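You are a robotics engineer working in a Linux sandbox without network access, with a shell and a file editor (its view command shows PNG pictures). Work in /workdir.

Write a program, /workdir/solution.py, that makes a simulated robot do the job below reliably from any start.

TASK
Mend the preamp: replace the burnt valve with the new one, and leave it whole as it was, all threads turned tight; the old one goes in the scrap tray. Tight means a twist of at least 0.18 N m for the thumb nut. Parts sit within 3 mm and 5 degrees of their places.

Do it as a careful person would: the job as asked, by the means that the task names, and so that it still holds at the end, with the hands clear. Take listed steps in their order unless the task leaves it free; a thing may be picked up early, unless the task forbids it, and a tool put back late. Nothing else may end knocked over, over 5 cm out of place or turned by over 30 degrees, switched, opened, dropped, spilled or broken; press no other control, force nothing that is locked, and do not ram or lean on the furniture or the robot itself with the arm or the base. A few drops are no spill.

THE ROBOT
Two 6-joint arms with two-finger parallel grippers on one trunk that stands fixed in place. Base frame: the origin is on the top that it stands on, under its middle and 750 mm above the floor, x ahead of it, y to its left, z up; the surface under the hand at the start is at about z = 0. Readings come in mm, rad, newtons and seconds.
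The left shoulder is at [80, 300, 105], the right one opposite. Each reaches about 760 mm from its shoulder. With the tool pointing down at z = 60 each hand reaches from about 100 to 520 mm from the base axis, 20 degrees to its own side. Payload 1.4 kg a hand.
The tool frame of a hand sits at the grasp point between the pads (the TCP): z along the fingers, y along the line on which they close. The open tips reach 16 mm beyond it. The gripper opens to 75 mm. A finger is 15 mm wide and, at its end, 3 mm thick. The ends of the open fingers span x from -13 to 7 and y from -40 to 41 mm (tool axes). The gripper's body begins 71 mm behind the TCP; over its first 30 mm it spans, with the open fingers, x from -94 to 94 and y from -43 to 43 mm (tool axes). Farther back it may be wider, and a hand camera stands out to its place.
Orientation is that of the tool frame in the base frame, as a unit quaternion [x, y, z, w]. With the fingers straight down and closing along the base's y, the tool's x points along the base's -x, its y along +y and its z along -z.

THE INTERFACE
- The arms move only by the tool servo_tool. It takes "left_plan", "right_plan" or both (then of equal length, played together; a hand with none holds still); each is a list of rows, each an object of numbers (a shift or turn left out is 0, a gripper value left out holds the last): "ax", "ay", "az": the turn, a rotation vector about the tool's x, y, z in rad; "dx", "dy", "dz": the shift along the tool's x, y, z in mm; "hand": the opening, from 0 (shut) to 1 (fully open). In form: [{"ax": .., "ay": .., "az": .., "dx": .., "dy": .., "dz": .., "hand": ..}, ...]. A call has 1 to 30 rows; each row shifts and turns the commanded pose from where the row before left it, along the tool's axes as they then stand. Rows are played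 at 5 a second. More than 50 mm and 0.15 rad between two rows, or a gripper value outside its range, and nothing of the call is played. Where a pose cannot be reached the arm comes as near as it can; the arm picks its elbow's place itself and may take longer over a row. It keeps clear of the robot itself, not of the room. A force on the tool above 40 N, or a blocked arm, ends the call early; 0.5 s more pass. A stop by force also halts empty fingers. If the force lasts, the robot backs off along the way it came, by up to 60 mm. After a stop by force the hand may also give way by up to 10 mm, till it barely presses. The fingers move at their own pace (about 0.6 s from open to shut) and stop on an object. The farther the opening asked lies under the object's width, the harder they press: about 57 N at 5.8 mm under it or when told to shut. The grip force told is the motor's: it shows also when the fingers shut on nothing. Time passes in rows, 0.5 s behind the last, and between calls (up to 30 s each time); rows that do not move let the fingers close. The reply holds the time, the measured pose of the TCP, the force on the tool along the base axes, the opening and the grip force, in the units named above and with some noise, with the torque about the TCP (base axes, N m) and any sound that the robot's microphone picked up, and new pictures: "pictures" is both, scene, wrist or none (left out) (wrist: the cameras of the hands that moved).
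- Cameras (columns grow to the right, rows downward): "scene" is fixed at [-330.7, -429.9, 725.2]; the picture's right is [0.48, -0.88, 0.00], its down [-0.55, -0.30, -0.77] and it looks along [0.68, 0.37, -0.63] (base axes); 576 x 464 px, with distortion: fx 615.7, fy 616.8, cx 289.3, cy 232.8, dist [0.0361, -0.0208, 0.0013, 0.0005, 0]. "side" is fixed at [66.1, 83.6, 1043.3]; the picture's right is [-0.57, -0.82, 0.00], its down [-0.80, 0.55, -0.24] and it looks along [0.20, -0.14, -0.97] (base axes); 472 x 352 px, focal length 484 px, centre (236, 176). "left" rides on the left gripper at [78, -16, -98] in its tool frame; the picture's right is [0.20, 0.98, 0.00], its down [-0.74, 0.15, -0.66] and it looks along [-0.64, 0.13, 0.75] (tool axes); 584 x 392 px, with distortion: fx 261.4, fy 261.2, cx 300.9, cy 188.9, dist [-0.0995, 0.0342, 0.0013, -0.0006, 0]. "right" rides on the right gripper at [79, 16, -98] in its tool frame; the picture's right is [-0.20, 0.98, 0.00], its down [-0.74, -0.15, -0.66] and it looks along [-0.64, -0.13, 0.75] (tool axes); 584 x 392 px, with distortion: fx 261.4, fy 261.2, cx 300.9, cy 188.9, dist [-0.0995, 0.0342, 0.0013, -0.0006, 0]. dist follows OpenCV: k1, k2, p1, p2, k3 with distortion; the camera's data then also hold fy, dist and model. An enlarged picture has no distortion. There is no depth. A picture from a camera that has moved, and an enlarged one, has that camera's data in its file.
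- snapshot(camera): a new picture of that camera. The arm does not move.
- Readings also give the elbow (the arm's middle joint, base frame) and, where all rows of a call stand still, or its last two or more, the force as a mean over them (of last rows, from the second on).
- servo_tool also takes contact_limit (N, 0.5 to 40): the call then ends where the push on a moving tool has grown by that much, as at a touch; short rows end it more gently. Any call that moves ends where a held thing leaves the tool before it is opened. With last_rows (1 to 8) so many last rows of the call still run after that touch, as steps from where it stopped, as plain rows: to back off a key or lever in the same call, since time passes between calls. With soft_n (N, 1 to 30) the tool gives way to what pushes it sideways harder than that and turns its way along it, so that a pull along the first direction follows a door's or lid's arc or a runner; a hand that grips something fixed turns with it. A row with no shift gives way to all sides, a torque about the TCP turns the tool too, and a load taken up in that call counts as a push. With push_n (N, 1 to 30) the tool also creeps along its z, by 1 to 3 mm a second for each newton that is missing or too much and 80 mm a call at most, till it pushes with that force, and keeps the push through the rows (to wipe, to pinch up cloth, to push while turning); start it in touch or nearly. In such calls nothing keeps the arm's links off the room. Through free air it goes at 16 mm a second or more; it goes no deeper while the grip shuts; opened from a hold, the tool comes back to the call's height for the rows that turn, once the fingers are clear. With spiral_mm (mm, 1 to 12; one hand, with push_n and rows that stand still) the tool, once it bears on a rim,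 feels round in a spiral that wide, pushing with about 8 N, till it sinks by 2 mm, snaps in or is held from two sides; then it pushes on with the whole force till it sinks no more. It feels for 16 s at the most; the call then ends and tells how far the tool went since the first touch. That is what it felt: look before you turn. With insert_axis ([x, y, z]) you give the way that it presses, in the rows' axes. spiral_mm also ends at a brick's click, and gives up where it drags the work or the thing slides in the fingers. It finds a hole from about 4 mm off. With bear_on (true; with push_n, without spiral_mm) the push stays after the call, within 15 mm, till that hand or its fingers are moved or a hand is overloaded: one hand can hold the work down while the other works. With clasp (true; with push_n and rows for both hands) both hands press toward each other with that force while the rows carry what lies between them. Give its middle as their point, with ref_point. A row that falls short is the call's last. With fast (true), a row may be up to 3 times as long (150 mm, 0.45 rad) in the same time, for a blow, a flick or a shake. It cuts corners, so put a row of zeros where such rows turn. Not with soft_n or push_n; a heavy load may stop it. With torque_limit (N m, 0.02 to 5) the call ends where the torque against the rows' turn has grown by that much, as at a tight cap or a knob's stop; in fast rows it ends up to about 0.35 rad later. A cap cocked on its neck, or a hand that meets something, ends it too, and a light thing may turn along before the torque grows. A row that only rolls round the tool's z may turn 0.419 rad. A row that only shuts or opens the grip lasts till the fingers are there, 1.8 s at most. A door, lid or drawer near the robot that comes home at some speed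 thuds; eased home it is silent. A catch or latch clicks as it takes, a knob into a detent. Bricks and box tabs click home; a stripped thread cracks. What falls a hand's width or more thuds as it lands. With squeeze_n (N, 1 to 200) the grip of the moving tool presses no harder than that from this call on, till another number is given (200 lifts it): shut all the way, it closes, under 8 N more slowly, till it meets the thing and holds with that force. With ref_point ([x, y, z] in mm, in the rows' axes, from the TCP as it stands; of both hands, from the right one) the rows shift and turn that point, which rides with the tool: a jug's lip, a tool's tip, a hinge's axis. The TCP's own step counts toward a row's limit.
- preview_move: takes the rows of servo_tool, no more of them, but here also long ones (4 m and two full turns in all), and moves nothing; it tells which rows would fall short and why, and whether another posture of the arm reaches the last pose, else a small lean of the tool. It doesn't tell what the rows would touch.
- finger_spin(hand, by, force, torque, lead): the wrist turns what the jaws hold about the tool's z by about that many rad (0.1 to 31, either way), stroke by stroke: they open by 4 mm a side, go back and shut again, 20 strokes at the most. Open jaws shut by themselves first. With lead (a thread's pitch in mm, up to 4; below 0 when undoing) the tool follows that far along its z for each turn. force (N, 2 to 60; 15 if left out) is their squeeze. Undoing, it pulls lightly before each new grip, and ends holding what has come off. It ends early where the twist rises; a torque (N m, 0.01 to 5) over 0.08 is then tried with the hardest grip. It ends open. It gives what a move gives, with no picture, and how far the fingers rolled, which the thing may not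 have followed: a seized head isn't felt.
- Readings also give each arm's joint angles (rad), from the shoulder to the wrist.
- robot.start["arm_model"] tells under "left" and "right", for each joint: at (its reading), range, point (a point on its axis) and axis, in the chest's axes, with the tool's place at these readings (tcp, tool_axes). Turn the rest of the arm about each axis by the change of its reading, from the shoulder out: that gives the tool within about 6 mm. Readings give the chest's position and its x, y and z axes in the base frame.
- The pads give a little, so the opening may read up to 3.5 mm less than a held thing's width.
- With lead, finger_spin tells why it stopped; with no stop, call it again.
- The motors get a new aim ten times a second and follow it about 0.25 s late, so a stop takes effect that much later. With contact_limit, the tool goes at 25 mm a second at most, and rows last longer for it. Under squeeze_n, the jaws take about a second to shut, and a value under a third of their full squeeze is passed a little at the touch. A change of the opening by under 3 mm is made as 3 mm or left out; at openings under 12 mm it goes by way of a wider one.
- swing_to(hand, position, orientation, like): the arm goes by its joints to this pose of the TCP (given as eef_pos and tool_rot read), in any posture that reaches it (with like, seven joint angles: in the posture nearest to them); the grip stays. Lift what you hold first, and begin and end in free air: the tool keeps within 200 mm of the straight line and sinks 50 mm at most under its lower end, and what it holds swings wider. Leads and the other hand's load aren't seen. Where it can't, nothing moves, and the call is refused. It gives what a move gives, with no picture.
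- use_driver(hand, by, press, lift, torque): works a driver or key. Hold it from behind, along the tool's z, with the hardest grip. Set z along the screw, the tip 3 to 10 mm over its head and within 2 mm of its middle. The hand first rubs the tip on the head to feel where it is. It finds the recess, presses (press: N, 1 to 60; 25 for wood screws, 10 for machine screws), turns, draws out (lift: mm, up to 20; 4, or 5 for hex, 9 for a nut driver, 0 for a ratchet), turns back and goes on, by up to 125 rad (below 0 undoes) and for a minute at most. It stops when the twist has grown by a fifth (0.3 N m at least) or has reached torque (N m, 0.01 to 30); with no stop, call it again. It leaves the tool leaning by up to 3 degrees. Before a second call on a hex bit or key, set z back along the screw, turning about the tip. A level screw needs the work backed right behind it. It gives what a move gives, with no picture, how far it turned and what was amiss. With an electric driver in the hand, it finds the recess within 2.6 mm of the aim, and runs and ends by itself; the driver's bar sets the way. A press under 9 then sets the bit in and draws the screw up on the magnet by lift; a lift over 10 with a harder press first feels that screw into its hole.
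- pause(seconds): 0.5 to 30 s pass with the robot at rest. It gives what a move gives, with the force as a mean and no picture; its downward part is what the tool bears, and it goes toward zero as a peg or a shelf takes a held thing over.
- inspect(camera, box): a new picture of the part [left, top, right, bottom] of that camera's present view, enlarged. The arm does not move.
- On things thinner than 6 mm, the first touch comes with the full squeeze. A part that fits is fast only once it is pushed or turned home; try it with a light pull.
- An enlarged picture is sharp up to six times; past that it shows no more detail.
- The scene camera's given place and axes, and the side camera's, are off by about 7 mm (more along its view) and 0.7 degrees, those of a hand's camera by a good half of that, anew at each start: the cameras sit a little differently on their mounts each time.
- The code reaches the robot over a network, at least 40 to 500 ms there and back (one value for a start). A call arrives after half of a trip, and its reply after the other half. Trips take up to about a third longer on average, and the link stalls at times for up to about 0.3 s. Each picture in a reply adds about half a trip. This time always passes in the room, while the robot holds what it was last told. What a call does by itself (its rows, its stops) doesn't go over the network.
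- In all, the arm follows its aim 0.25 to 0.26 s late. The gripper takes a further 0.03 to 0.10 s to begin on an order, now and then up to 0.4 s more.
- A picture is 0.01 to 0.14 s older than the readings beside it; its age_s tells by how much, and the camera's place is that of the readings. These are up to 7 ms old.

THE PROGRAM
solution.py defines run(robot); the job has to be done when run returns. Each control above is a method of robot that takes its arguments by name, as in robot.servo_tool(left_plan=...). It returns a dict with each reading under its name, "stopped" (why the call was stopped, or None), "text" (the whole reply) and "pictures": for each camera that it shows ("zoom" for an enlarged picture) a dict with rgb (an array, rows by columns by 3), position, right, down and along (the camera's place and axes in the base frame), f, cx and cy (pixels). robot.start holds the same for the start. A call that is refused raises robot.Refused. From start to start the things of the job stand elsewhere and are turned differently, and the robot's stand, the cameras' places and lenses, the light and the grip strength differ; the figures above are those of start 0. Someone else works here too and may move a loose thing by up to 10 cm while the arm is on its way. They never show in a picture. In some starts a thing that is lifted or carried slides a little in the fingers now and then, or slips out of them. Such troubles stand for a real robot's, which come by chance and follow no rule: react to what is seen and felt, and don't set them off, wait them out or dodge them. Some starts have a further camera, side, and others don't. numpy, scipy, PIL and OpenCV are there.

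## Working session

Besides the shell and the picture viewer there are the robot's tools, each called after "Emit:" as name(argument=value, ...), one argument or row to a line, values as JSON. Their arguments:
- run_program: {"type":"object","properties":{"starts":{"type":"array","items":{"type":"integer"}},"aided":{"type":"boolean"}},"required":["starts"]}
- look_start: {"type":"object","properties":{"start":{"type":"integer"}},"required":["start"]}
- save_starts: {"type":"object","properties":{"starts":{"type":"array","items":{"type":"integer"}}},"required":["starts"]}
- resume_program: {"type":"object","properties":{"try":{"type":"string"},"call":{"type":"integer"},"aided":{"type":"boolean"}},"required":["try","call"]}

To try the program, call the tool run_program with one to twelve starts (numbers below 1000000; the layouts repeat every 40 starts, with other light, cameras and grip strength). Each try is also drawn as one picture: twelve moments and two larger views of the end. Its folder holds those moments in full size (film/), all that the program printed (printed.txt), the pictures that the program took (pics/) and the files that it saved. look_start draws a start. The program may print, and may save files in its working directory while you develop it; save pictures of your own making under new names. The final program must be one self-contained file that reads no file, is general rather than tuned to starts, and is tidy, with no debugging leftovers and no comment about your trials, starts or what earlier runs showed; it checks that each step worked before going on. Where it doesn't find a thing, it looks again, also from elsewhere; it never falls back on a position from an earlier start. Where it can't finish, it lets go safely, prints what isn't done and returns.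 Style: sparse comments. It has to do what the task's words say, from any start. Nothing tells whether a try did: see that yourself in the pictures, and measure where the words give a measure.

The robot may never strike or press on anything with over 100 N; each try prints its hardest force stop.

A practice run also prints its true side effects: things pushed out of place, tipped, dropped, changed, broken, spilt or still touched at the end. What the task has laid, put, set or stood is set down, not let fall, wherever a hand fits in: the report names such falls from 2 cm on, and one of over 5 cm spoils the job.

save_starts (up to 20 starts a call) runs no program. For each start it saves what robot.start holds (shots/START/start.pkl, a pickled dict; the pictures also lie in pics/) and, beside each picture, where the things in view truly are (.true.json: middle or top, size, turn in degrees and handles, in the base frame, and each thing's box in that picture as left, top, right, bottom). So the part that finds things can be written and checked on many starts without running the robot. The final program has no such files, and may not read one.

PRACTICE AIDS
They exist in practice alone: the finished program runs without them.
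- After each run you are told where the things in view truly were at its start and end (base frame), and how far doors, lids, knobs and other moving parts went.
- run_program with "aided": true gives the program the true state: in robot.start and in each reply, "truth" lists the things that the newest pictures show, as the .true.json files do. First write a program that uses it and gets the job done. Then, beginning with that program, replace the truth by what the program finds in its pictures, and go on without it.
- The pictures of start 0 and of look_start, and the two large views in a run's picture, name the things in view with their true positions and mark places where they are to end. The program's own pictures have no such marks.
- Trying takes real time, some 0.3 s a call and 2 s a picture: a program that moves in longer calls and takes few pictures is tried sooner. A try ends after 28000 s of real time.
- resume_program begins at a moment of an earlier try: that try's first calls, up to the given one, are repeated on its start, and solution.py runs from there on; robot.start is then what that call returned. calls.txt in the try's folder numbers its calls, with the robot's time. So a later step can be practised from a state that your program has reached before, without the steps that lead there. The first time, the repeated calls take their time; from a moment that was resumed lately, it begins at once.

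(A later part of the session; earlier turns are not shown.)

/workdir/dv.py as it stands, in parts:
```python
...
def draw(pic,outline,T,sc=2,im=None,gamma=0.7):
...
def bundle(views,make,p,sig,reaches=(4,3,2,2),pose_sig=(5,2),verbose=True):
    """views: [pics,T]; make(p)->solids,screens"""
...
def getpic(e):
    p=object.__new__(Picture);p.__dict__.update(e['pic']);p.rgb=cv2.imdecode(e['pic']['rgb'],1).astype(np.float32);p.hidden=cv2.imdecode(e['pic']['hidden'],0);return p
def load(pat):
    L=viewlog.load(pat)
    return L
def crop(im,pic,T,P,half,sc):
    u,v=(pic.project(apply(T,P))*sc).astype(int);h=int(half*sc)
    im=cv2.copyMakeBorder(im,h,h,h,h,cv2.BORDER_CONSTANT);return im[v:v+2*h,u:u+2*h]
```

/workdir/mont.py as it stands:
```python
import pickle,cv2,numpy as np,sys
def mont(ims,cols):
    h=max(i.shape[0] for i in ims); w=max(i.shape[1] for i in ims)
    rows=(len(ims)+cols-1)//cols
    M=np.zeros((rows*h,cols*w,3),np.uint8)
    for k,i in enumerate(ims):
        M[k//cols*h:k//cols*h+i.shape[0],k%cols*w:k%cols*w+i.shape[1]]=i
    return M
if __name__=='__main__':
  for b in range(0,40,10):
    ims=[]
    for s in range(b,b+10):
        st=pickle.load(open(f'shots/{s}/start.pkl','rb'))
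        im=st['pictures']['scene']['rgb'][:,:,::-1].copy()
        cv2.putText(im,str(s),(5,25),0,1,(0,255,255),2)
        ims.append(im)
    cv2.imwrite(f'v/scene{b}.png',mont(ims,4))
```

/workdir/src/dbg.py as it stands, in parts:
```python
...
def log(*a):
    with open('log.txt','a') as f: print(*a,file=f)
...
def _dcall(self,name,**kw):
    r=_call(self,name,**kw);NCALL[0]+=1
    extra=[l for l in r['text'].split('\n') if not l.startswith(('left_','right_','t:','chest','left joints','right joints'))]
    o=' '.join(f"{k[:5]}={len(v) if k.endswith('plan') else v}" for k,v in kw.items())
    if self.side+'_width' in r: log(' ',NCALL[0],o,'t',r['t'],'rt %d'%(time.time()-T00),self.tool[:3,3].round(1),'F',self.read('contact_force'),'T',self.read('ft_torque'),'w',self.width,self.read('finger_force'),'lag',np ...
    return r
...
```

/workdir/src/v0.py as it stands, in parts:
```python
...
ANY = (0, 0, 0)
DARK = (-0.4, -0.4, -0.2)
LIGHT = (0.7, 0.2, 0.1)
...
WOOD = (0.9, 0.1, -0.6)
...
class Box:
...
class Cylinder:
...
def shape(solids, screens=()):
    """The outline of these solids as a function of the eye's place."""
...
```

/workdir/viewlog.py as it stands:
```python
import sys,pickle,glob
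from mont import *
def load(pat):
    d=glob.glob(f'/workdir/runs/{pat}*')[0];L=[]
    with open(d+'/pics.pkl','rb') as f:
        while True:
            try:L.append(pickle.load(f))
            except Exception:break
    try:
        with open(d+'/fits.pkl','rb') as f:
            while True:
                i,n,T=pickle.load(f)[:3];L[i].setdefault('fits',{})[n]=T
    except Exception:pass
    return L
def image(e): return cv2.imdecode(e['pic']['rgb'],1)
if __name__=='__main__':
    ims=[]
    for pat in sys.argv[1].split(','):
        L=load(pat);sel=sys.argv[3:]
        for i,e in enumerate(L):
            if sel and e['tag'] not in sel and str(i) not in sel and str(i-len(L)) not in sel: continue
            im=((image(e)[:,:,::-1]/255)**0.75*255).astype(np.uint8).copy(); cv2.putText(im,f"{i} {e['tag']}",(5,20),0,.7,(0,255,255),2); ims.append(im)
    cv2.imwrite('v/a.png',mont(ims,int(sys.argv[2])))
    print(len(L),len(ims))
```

View /workdir/v/a.png

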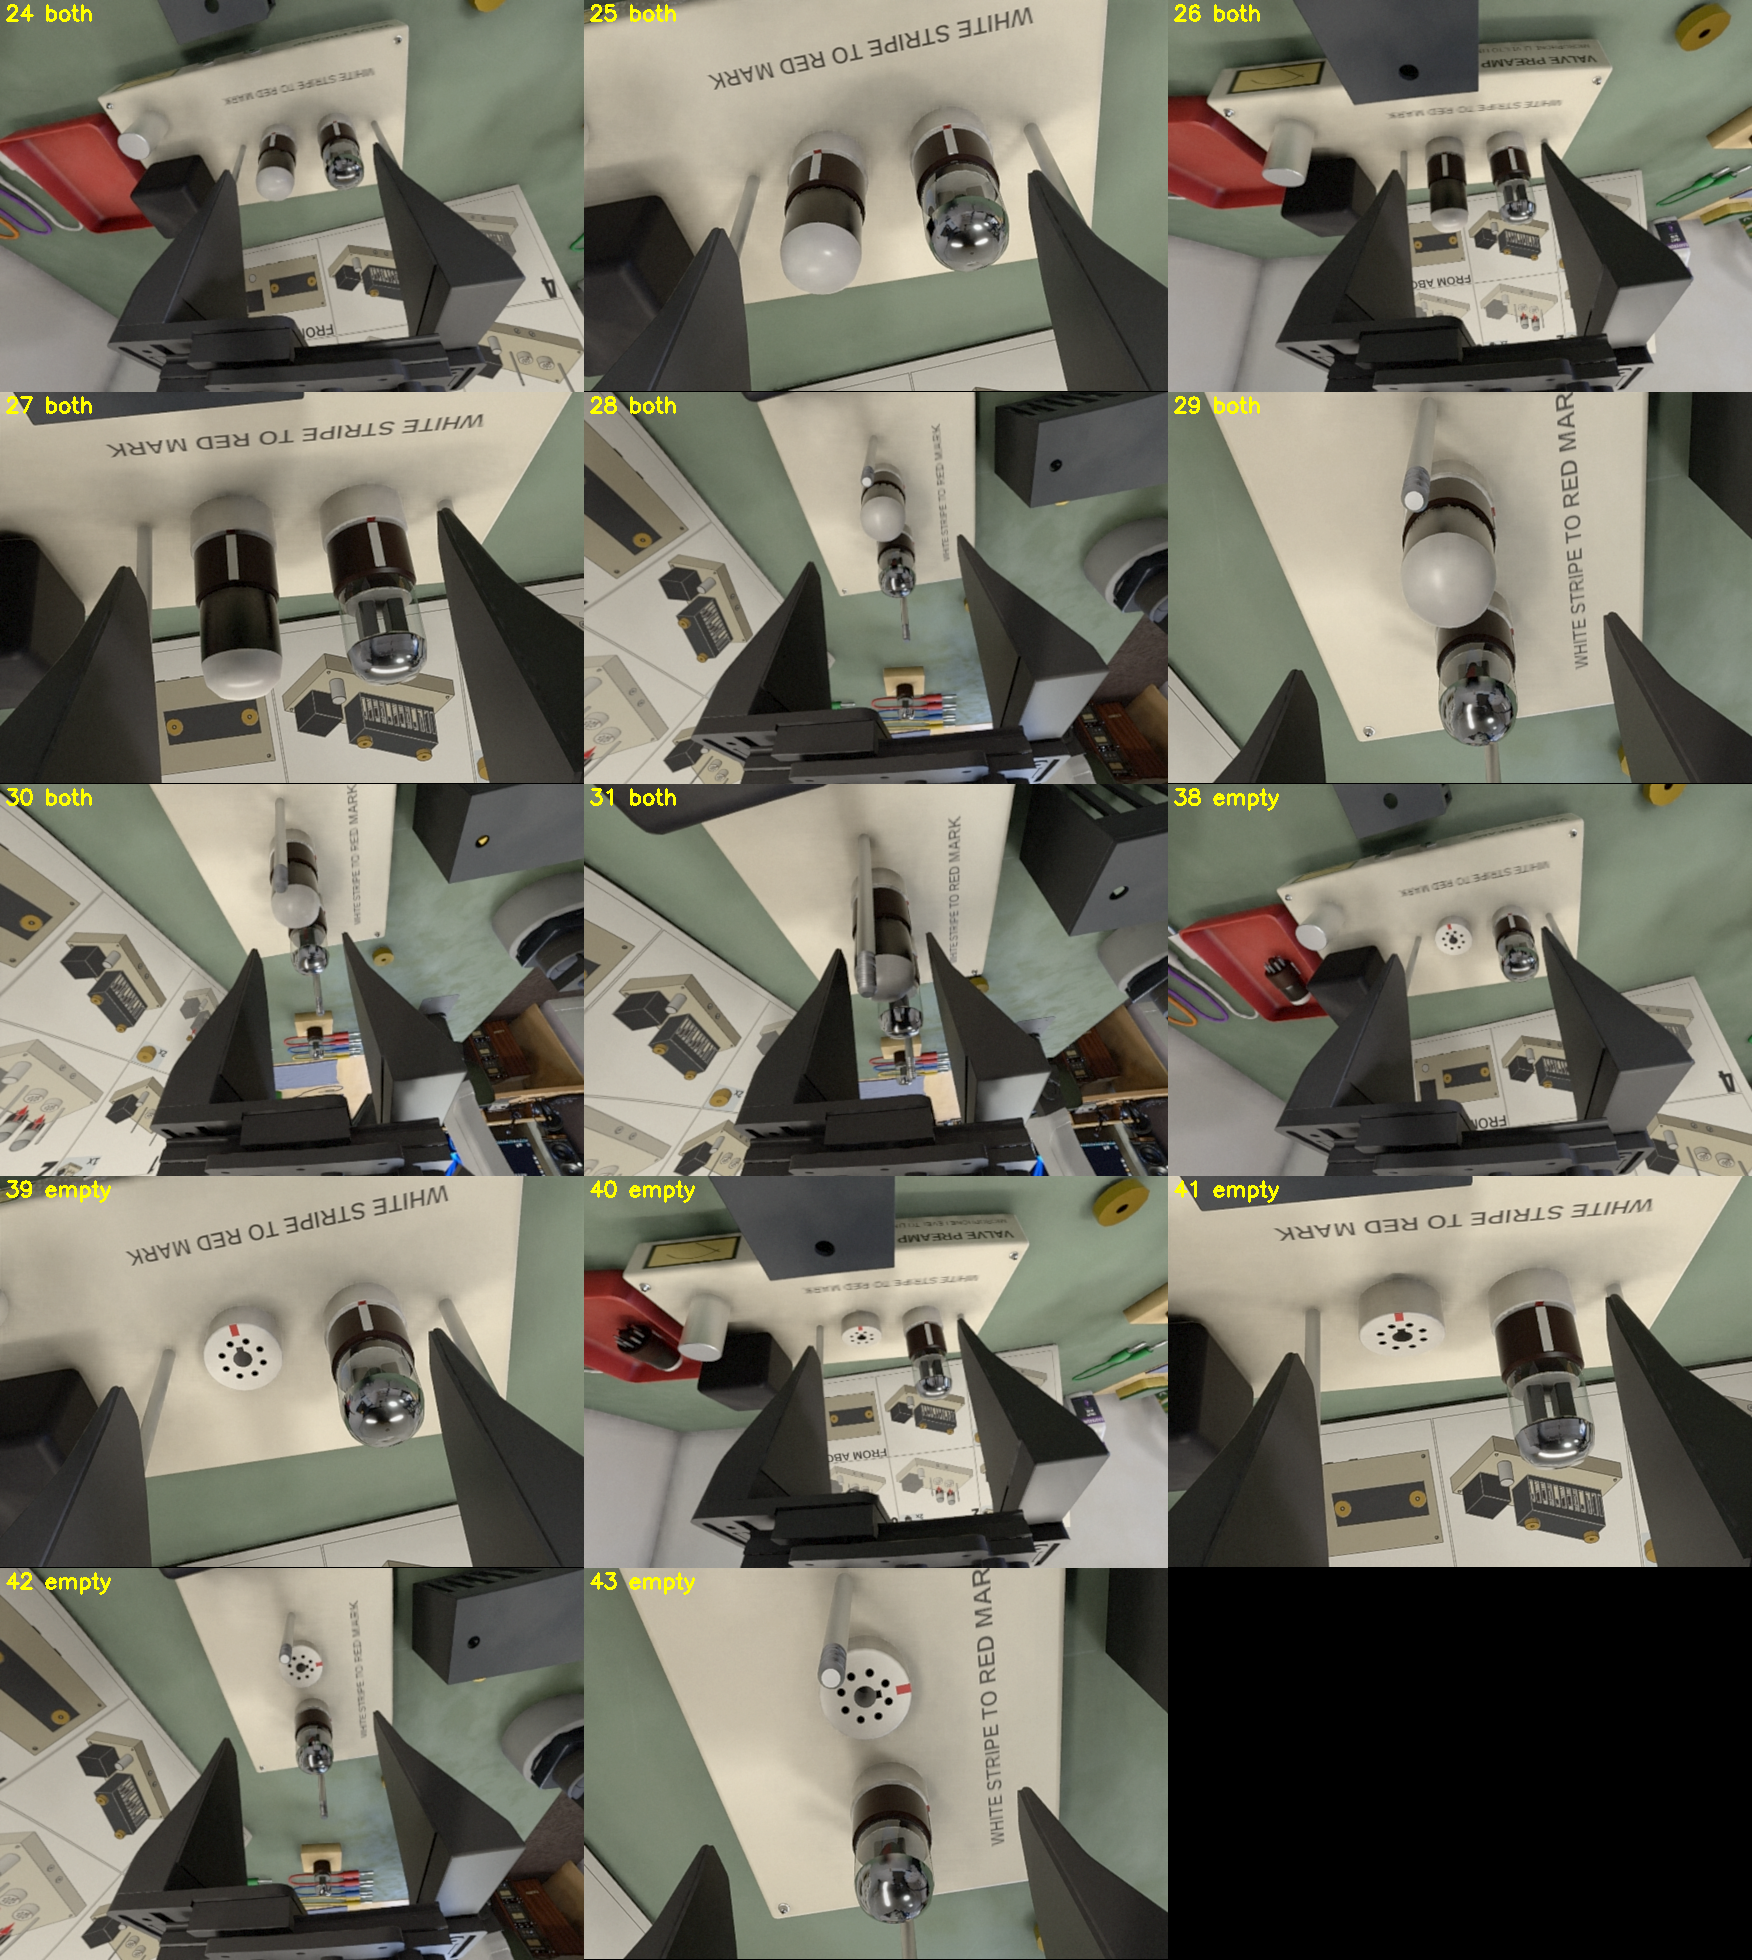

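```bash
cd /workdir && sed -i "s/'chest','left joints','right joints'/'chest','left joints','right joints','stops so far'/" src/dbg.py; cat > lg.sh <<'EOF'
# lg.sh run from to
awk -v a=$2 -v b=$3 '/^  [0-9]+ /{n=$1} n>=a&&n<=b' runs/$1*/log.txt | sed -E "s/\['stops so far: [0-9]+'\]//; s/ rt [0-9]+//; s/ lag \[[^]]*\]//; s/ off \[.*//; s/  +/ /g" | cut -c1-${4:-170}
EOF
sh lg.sh 011_start8 116 123; sh lg.sh 011_start8 139 147; sh lg.sh 011_start8 150 160 600; sh lg.sh 011_start2 57 62; grep -h "^see pre" runs/011_start8/log.txt | awk '{print $4":"$5"/"$6}' | tr '\n' ' '; python3 viewlog.py 011_start8 4 9 16 19 21 23 32 35 36
```

```text
 118 right=19 t 250.1 [ 109. -152.6 60.7] F [0.1 1.6 2.8] T [ 0.04 0.05 -0.08] w 55.7 35.9 
 119 right=11 t 252.9 [ 108.9 -152.2 52.3] F [-4. -0.3 18.4] T [-0.06 -0.34 -0.29] w 55.7 36.0 
 120 right=1 t 253.7 [ 108.4 -151.6 53.6] F [-1.7 -0.1 5.5] T [-0.02 -0.25 -0.19] w 55.7 35.5 
 121 right=1 squee=200 t 254.7 [ 108.7 -152.5 51.6] F [-0.2 -0.8 0.5] T [-0.01 0.07 -0.05] w 74.6 0.1 
 122 right=7 t 256.7 [ 109.5 -153.2 113. ] F [-0.6 -1.1 -1.4] T [ 0. -0.01 0.03] w 74.6 0.0 
see cage right 23 0.84 67 [ 107.96 -150.84 -0. ] -175.18 tool in it [ -3.09 1.37 111.87]
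CHECK open call 123
travel right [ 241.33 -111.96 150. ] height 112 gap 19
 139 right=12 t 281.3 [ 283.3 -136.6 95. ] F [ 0.1 -0.2 0.2] T [0.01 0.03 0.01] w 43.7 0.0 
 140 right=12 t 284.3 [ 281.4 -137.1 94. ] F [-0.4 0.8 -0.5] T [-0.02 0. 0.01] w 43.7 0.1 
 141 right=1 squee=35 t 285.7 [ 282.2 -136.9 94.5] F [ 0.2 -0.8 -1. ] T [ 0.02 0.15 -0.01] w 27.8 33.3 
 142 right=3 t 286.9 [ 282.2 -137.6 99.8] F [ 0.3 -0.6 -0.6] T [ 0.02 0.02 -0.03] w 27.8 33.5 ['heard: pop']
 143 right=3 t 288.1 [ 282. -136.4 105.1] F [-0.3 -0.2 -1.3] T [-0.04 0.02 0.02] w 27.8 33.0 
 144 right=3 t 289.3 [ 282.6 -137.3 111.1] F [-0.5 -0.7 -1.2] T [ 0.01 -0.02 -0.02] w 27.8 32.9 
in hand valve 32 0.77 27 [-2.56 0.92 39.18] axis [-14.65 0.24]
 146 right=3 t 290.6 [ 282.3 -136.9 125.7] F [-0.1 -0.3 -2. ] T [ 0.01 -0.01 0. ] w 27.8 33.7 
 147 right=3 t 292.0 [ 281.5 -136.6 153.4] F [1.1 0.3 0.2] T [0.02 0.03 0.03] w 27.8 33.1 
see preamp right 33 1.00 91 [ 281.64 -149.76 -0. ] -86.49 tool in it [-13.3 0.05 153.93]
CHECK pulled call 148
travel right [ 315.11 -367.26 110. ] height 200 gap 19
 151 right=5 t 299.1 [ 321.9 -364.1 64.9] F [-1.4 0.9 0.6] T [-0.01 0.01 0. ] w 27.8 33.2 
 152 right=1 squee=10 t 299.9 [ 321.8 -364.4 65. ] F [-0.7 0.2 0.6] T [ 0.02 0. -0.03] w 28.1 13.9 
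 153 right=7 t 301.9 [ 322.7 -364.3 51.4] F [ 1.8 -1.1 3. ] T [0.03 0.03 0.01] w 28.1 13.8 
 155 right=16 t 305.8 [ 343.7 -364.7 20.3] F [0.6 0.7 1.4] T [ 0.02 0.07 -0.03] w 28.3 9.6 
 TRUTH [('preamp', [275.0, -154.0, 64.0], -88.0, 0), ('valve cage', [99.0, -154.0, 39.0], -177.0, 0), ('valve', [273.0, -88.0, 73.0], -88.0, 0), ('valve', [301.0, 227.0, 42.0], -95.0, 0), ('thumb nut', [108.0, -100.0, 8.0], -109.0, 0), ('thumb nut', [186.0, 42.0, 8.0], -126.0, 0), ('burnt valve', [313.0, -367.0, 21.0], 164.0, 87), ('scrap tray', [300.0, -368.0, 15.0], -90.0, 0), ('valve holder', [301.0, 227.0, 10.0], -95.0, 0)]
 158 right=1 squee=200 t 307.1 [ 341.4 -363.4 18.6] F [ 0.1 -0.6 1.2] T [ 0. 0.01 -0.02] w 50.4 0.1 
 159 right=8 t 309.3 [ 344.4 -365.5 89.8] F [-0.2 0. -0.4] T [-0.02 -0.01 0.01] w 50.4 0.2 
 TRUTH [('preamp', [275.0, -154.0, 64.0], -88.0, 0), ('valve cage', [99.0, -154.0, 39.0], -177.0, 0), ('valve', [273.0, -88.0, 73.0], -88.0, 0), ('valve', [301.0, 227.0, 42.0], -95.0, 0), ('thumb nut', [108.0, -100.0, 8.0], -109.0, 0), ('thumb nut', [186.0, 42.0, 8.0], -126.0, 0), ('burnt valve', [315.0, -358.0, 19.0], 83.0, 93), ('scrap tray', [300.0, -368.0, 15.0], -90.0, 0), ('valve holder', [301.0, 227.0, 10.0], -95.0, 0)]
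CHECK laid call 161
travel right [ 239.27 -112.29 150. ] height 160 gap 19
 57 right=23 t 137.1 [205.8 15. 142.2] F [ 0.4 -0.7 -0.4] T [-0.04 -0.03 -0.01] w 44.5 0.1 stopped in row 9 (right hand): the arm was blocked; the commanded pose is now t
see preamp right 11 0.95 164 [ 295.42 -143.82 0. ] -96.27 tool in it [-147.2 -107.03 138.5 ]
 59 right=20 t 142.8 [306.2 -42.3 130.2] F [ 0.5 0.5 -0.1] T [-0.01 0. 0.03] w 44.5 0.0 
see preamp right 12 0.66 187 [ 284.16 -142.67 -0. ] -96.87 tool in it [-101.13 2.31 127.48]
 61 right=1 t 144.6 [295.8 -40.9 131. ] F [2.2 1.2 0.9] T [-0.01 0.03 0.05] w 44.5 0.0 
 62 right=27 fast=False t 151.1 [303.4 -46.5 131.1] F [ 0.8 -3.3 -7.4] T [ 0.23 -0.15 -0.04] w 25.2 50.2 
stroke 0 19.6 rise -0.4 [-97.79 7.62 131.1 ]
 57 right=3 t 142.1 [199.8 46.5 184.8] F [ 0.9 0.7 -0.6] T [-0.05 0.03 0. ] w 43.8 0.1 
see nut right 10 0.06 4 [198.78 38.44 137.17] 49.48 tool in it [ 6.79 4.5 47.6 ]
CHECK nut1 call 58
range [-35.2 164.8] 0.7
travel right [237.6 -48.27 158. ] height 188 gap 19
 59 right=16 t 146.8 [236.1 -48.7 161.9] F [0.8 0.8 0.6] T [-0.03 0.02 0.04] w 43.8 0.0 
see preamp right 11 0.90 341 [ 258.2 -147.6 -0. ] -76.65 tool in it [-100.04 0.9 160.84]
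 61 right=5 t 149.3 [234.1 -49.2 135.3] F [1. 0.3 0.2] T [-0.03 -0.02 0. ] w 43.8 0.0 
see preamp right 12 0.91 263 [ 255.13 -147.59 -0. ] -76.53 tool in it [-100.63 0.97 134.59]
5:0.95/233 6:0.93/151 7:0.96/154 8:0.95/159 11:0.89/360 12:0.88/259 13:0.89/262 14:0.89/266 17:1.00/157 18:0.96/134 20:0.98/42 22:0.00/0 24:0.91/187 26:0.94/186 28:0.97/154 30:0.96/132 31:0.94/127 33:1.00/91 38:0.93/162 40:0.95/163 42:0.97/141 44 8
```

View /workdir/v/a.png

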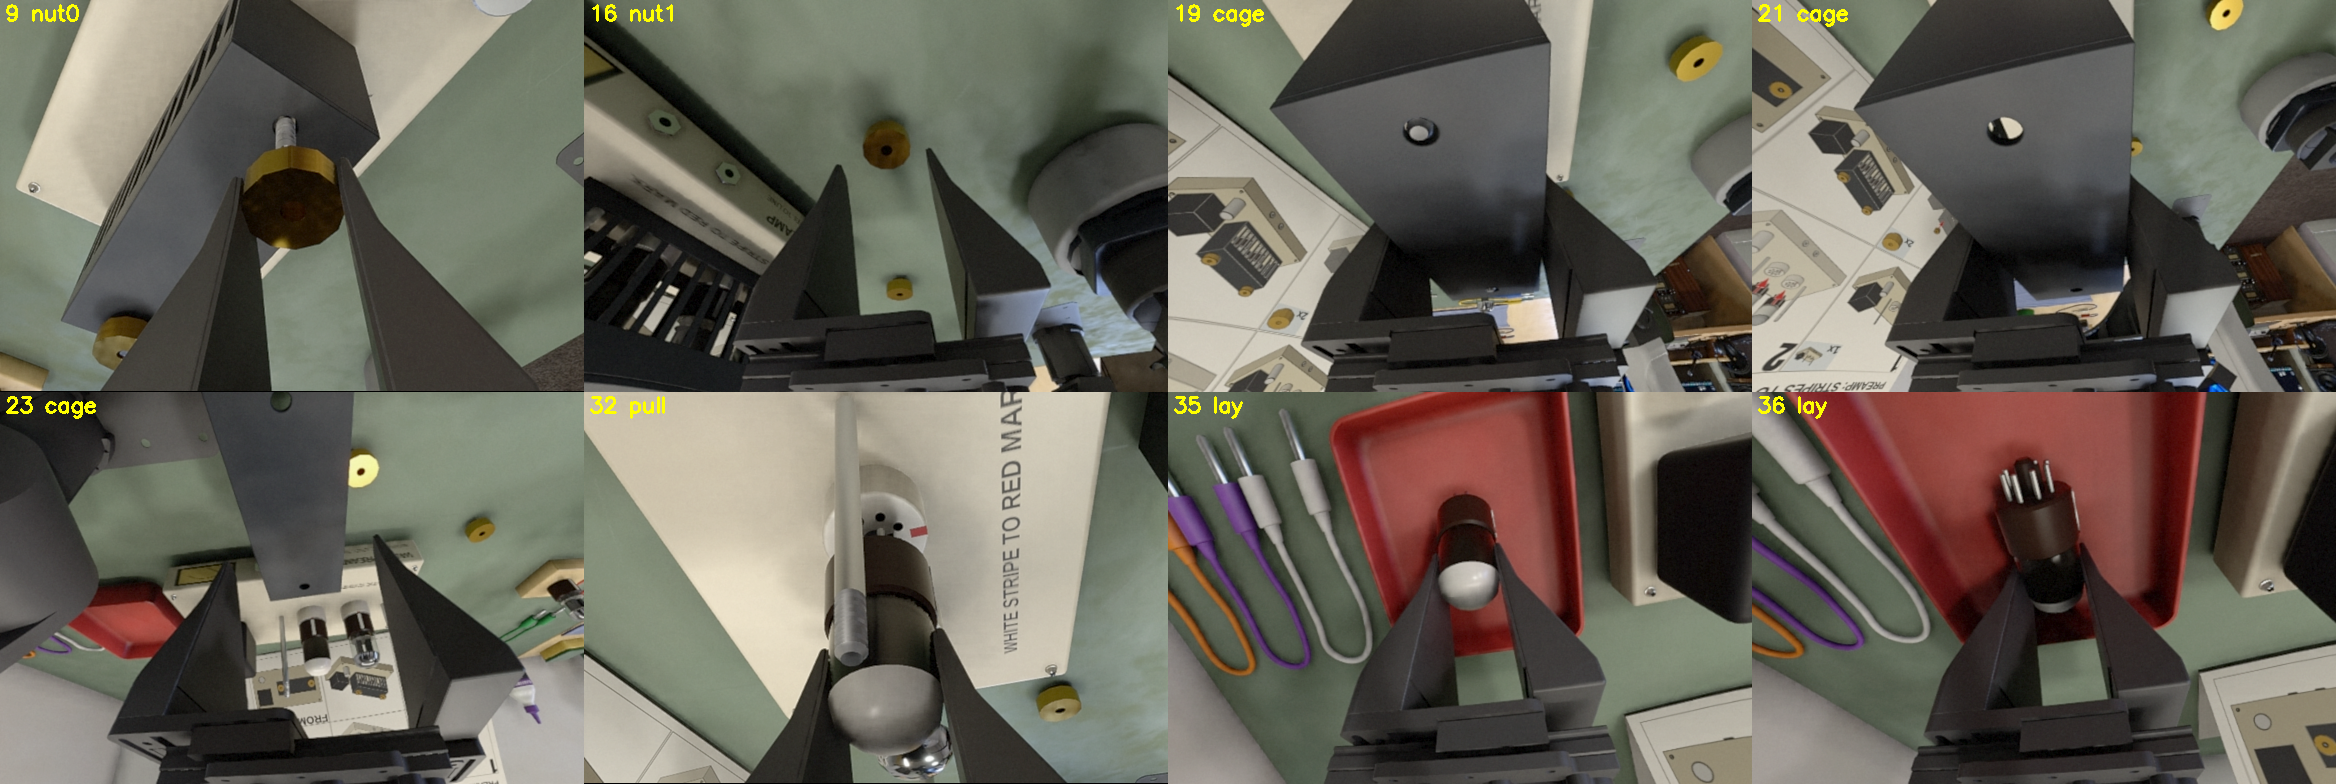

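```bash
cd /workdir && python3 - <<'EOF'
from dv import *
L=load('009_start8');Ts=pickle.load(open('hold.pkl','rb'))
views=[[[getpic(L[i+1])],T] for i,T in zip((6,8,10,12,14,16,18),Ts)]
def make(p): return [Box((-35,-35,0.2),(35,35,20),WOOD,1.7,creases=False),Cylinder(p[4],p[5],p[0],p[1],38,DARK,top=False),Cylinder(p[4],p[5],p[2],p[3],70,ANY,top=False,sides=False),Cylinder(p[4],p[5],p[6],42,62,ANY,top=False,foot=False)],[]
def make2(p):
    s=make(p)[0];s[3].span=lambda P,V:(np.ones(len(P)),np.zeros(len(P)));return s,[]
p=bundle(views,make2,[15.5,20.5,13.5,64,0,0,14],[1,1,1,2,.3,.3,.5],reaches=(6,4,3,2,2),pose_sig=(1,.3))
ims=[]
for k in (0,3,5,6):
    pics,T=views[k]
    ims.append(crop(draw(pics[0],shape(make2(p)[0]),T,sc=3),pics[0],T,(0,0,48),135 if k>=5 else 100,3))
PRE=[Box((-130,-75,2),(130,75,36),LIGHT,2.7,creases=False,foot=False),Box((62.4,-4.7,30),(120,59.9,87.8),DARK,6,creases=False,foot=False),Cylinder(91,-42.2,12,36,76.5,ANY,foot=False,sides=False)]
views=[]
for s in (8,2,22):
    L=load(f'011_start{s}')
    for i,e in enumerate(L):
        if e['tag']=='empty' and e['pic']['f'][0]<300: views.append([[getpic(e),getpic(L[i+1])],e['fits']['preamp']])
class Dot(Cylinder):
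    def outline(s,eye):
        r=Cylinder.outline(s,eye);r[:,9:]=s.colour;r[:,8]=s.z1;return r
def make(p):
    holes=[Dot(p[0]+p[3]*np.cos(a),p[1]+p[3]*np.sin(a),p[4],p[2]-.01,p[2],DARK,foot=False,sides=False) for a in (np.arange(8)+.5)*np.pi/4]
    return PRE+holes+[Cylinder(p[5],p[1],15.5,p[6],69,DARK,top=False),Dot(p[7],p[1],p[9],p[8]-.01,p[8],LIGHT,foot=False,sides=False)],[Cylinder(21,0,3,36,126,ANY),Cylinder(-66,0,14,70,106,ANY)]
p=bundle(views,make,[-14,0,51,8.7,1.4,-66,51.4,21,128,2.2],[1,1,2,.5,.3,1,1,1,1,.3],reaches=(5,4,3,2,2),pose_sig=(1,.3))
for k in (0,2):
    pics,T=views[k];im=draw(pics[1],shape(*make(p)),T,sc=3);ims.append(crop(im,pics[1],T,(-25,0,60) if k==0 else (-14,0,65),110,3))
cv2.imwrite('v/a.png',mont([cv2.resize(i,(560,560)) for i in ims],3))
EOF
```

```text
mad 0.13549191919916392 
 [15.58 20.72 13.96 64.64  0.02 -0.03 14.57] 
 [0.01 0.04 0.04 0.04 0.02 0.03 0.01]
mad 0.12201172043319626 
 [-13.94  -0.02  51.04   8.81   1.31 -66.    52.22  21.09 127.91   2.  ] 
 [0.02 0.02 0.03 0.01 0.   0.03 0.04 0.09 0.21 0.01]
```

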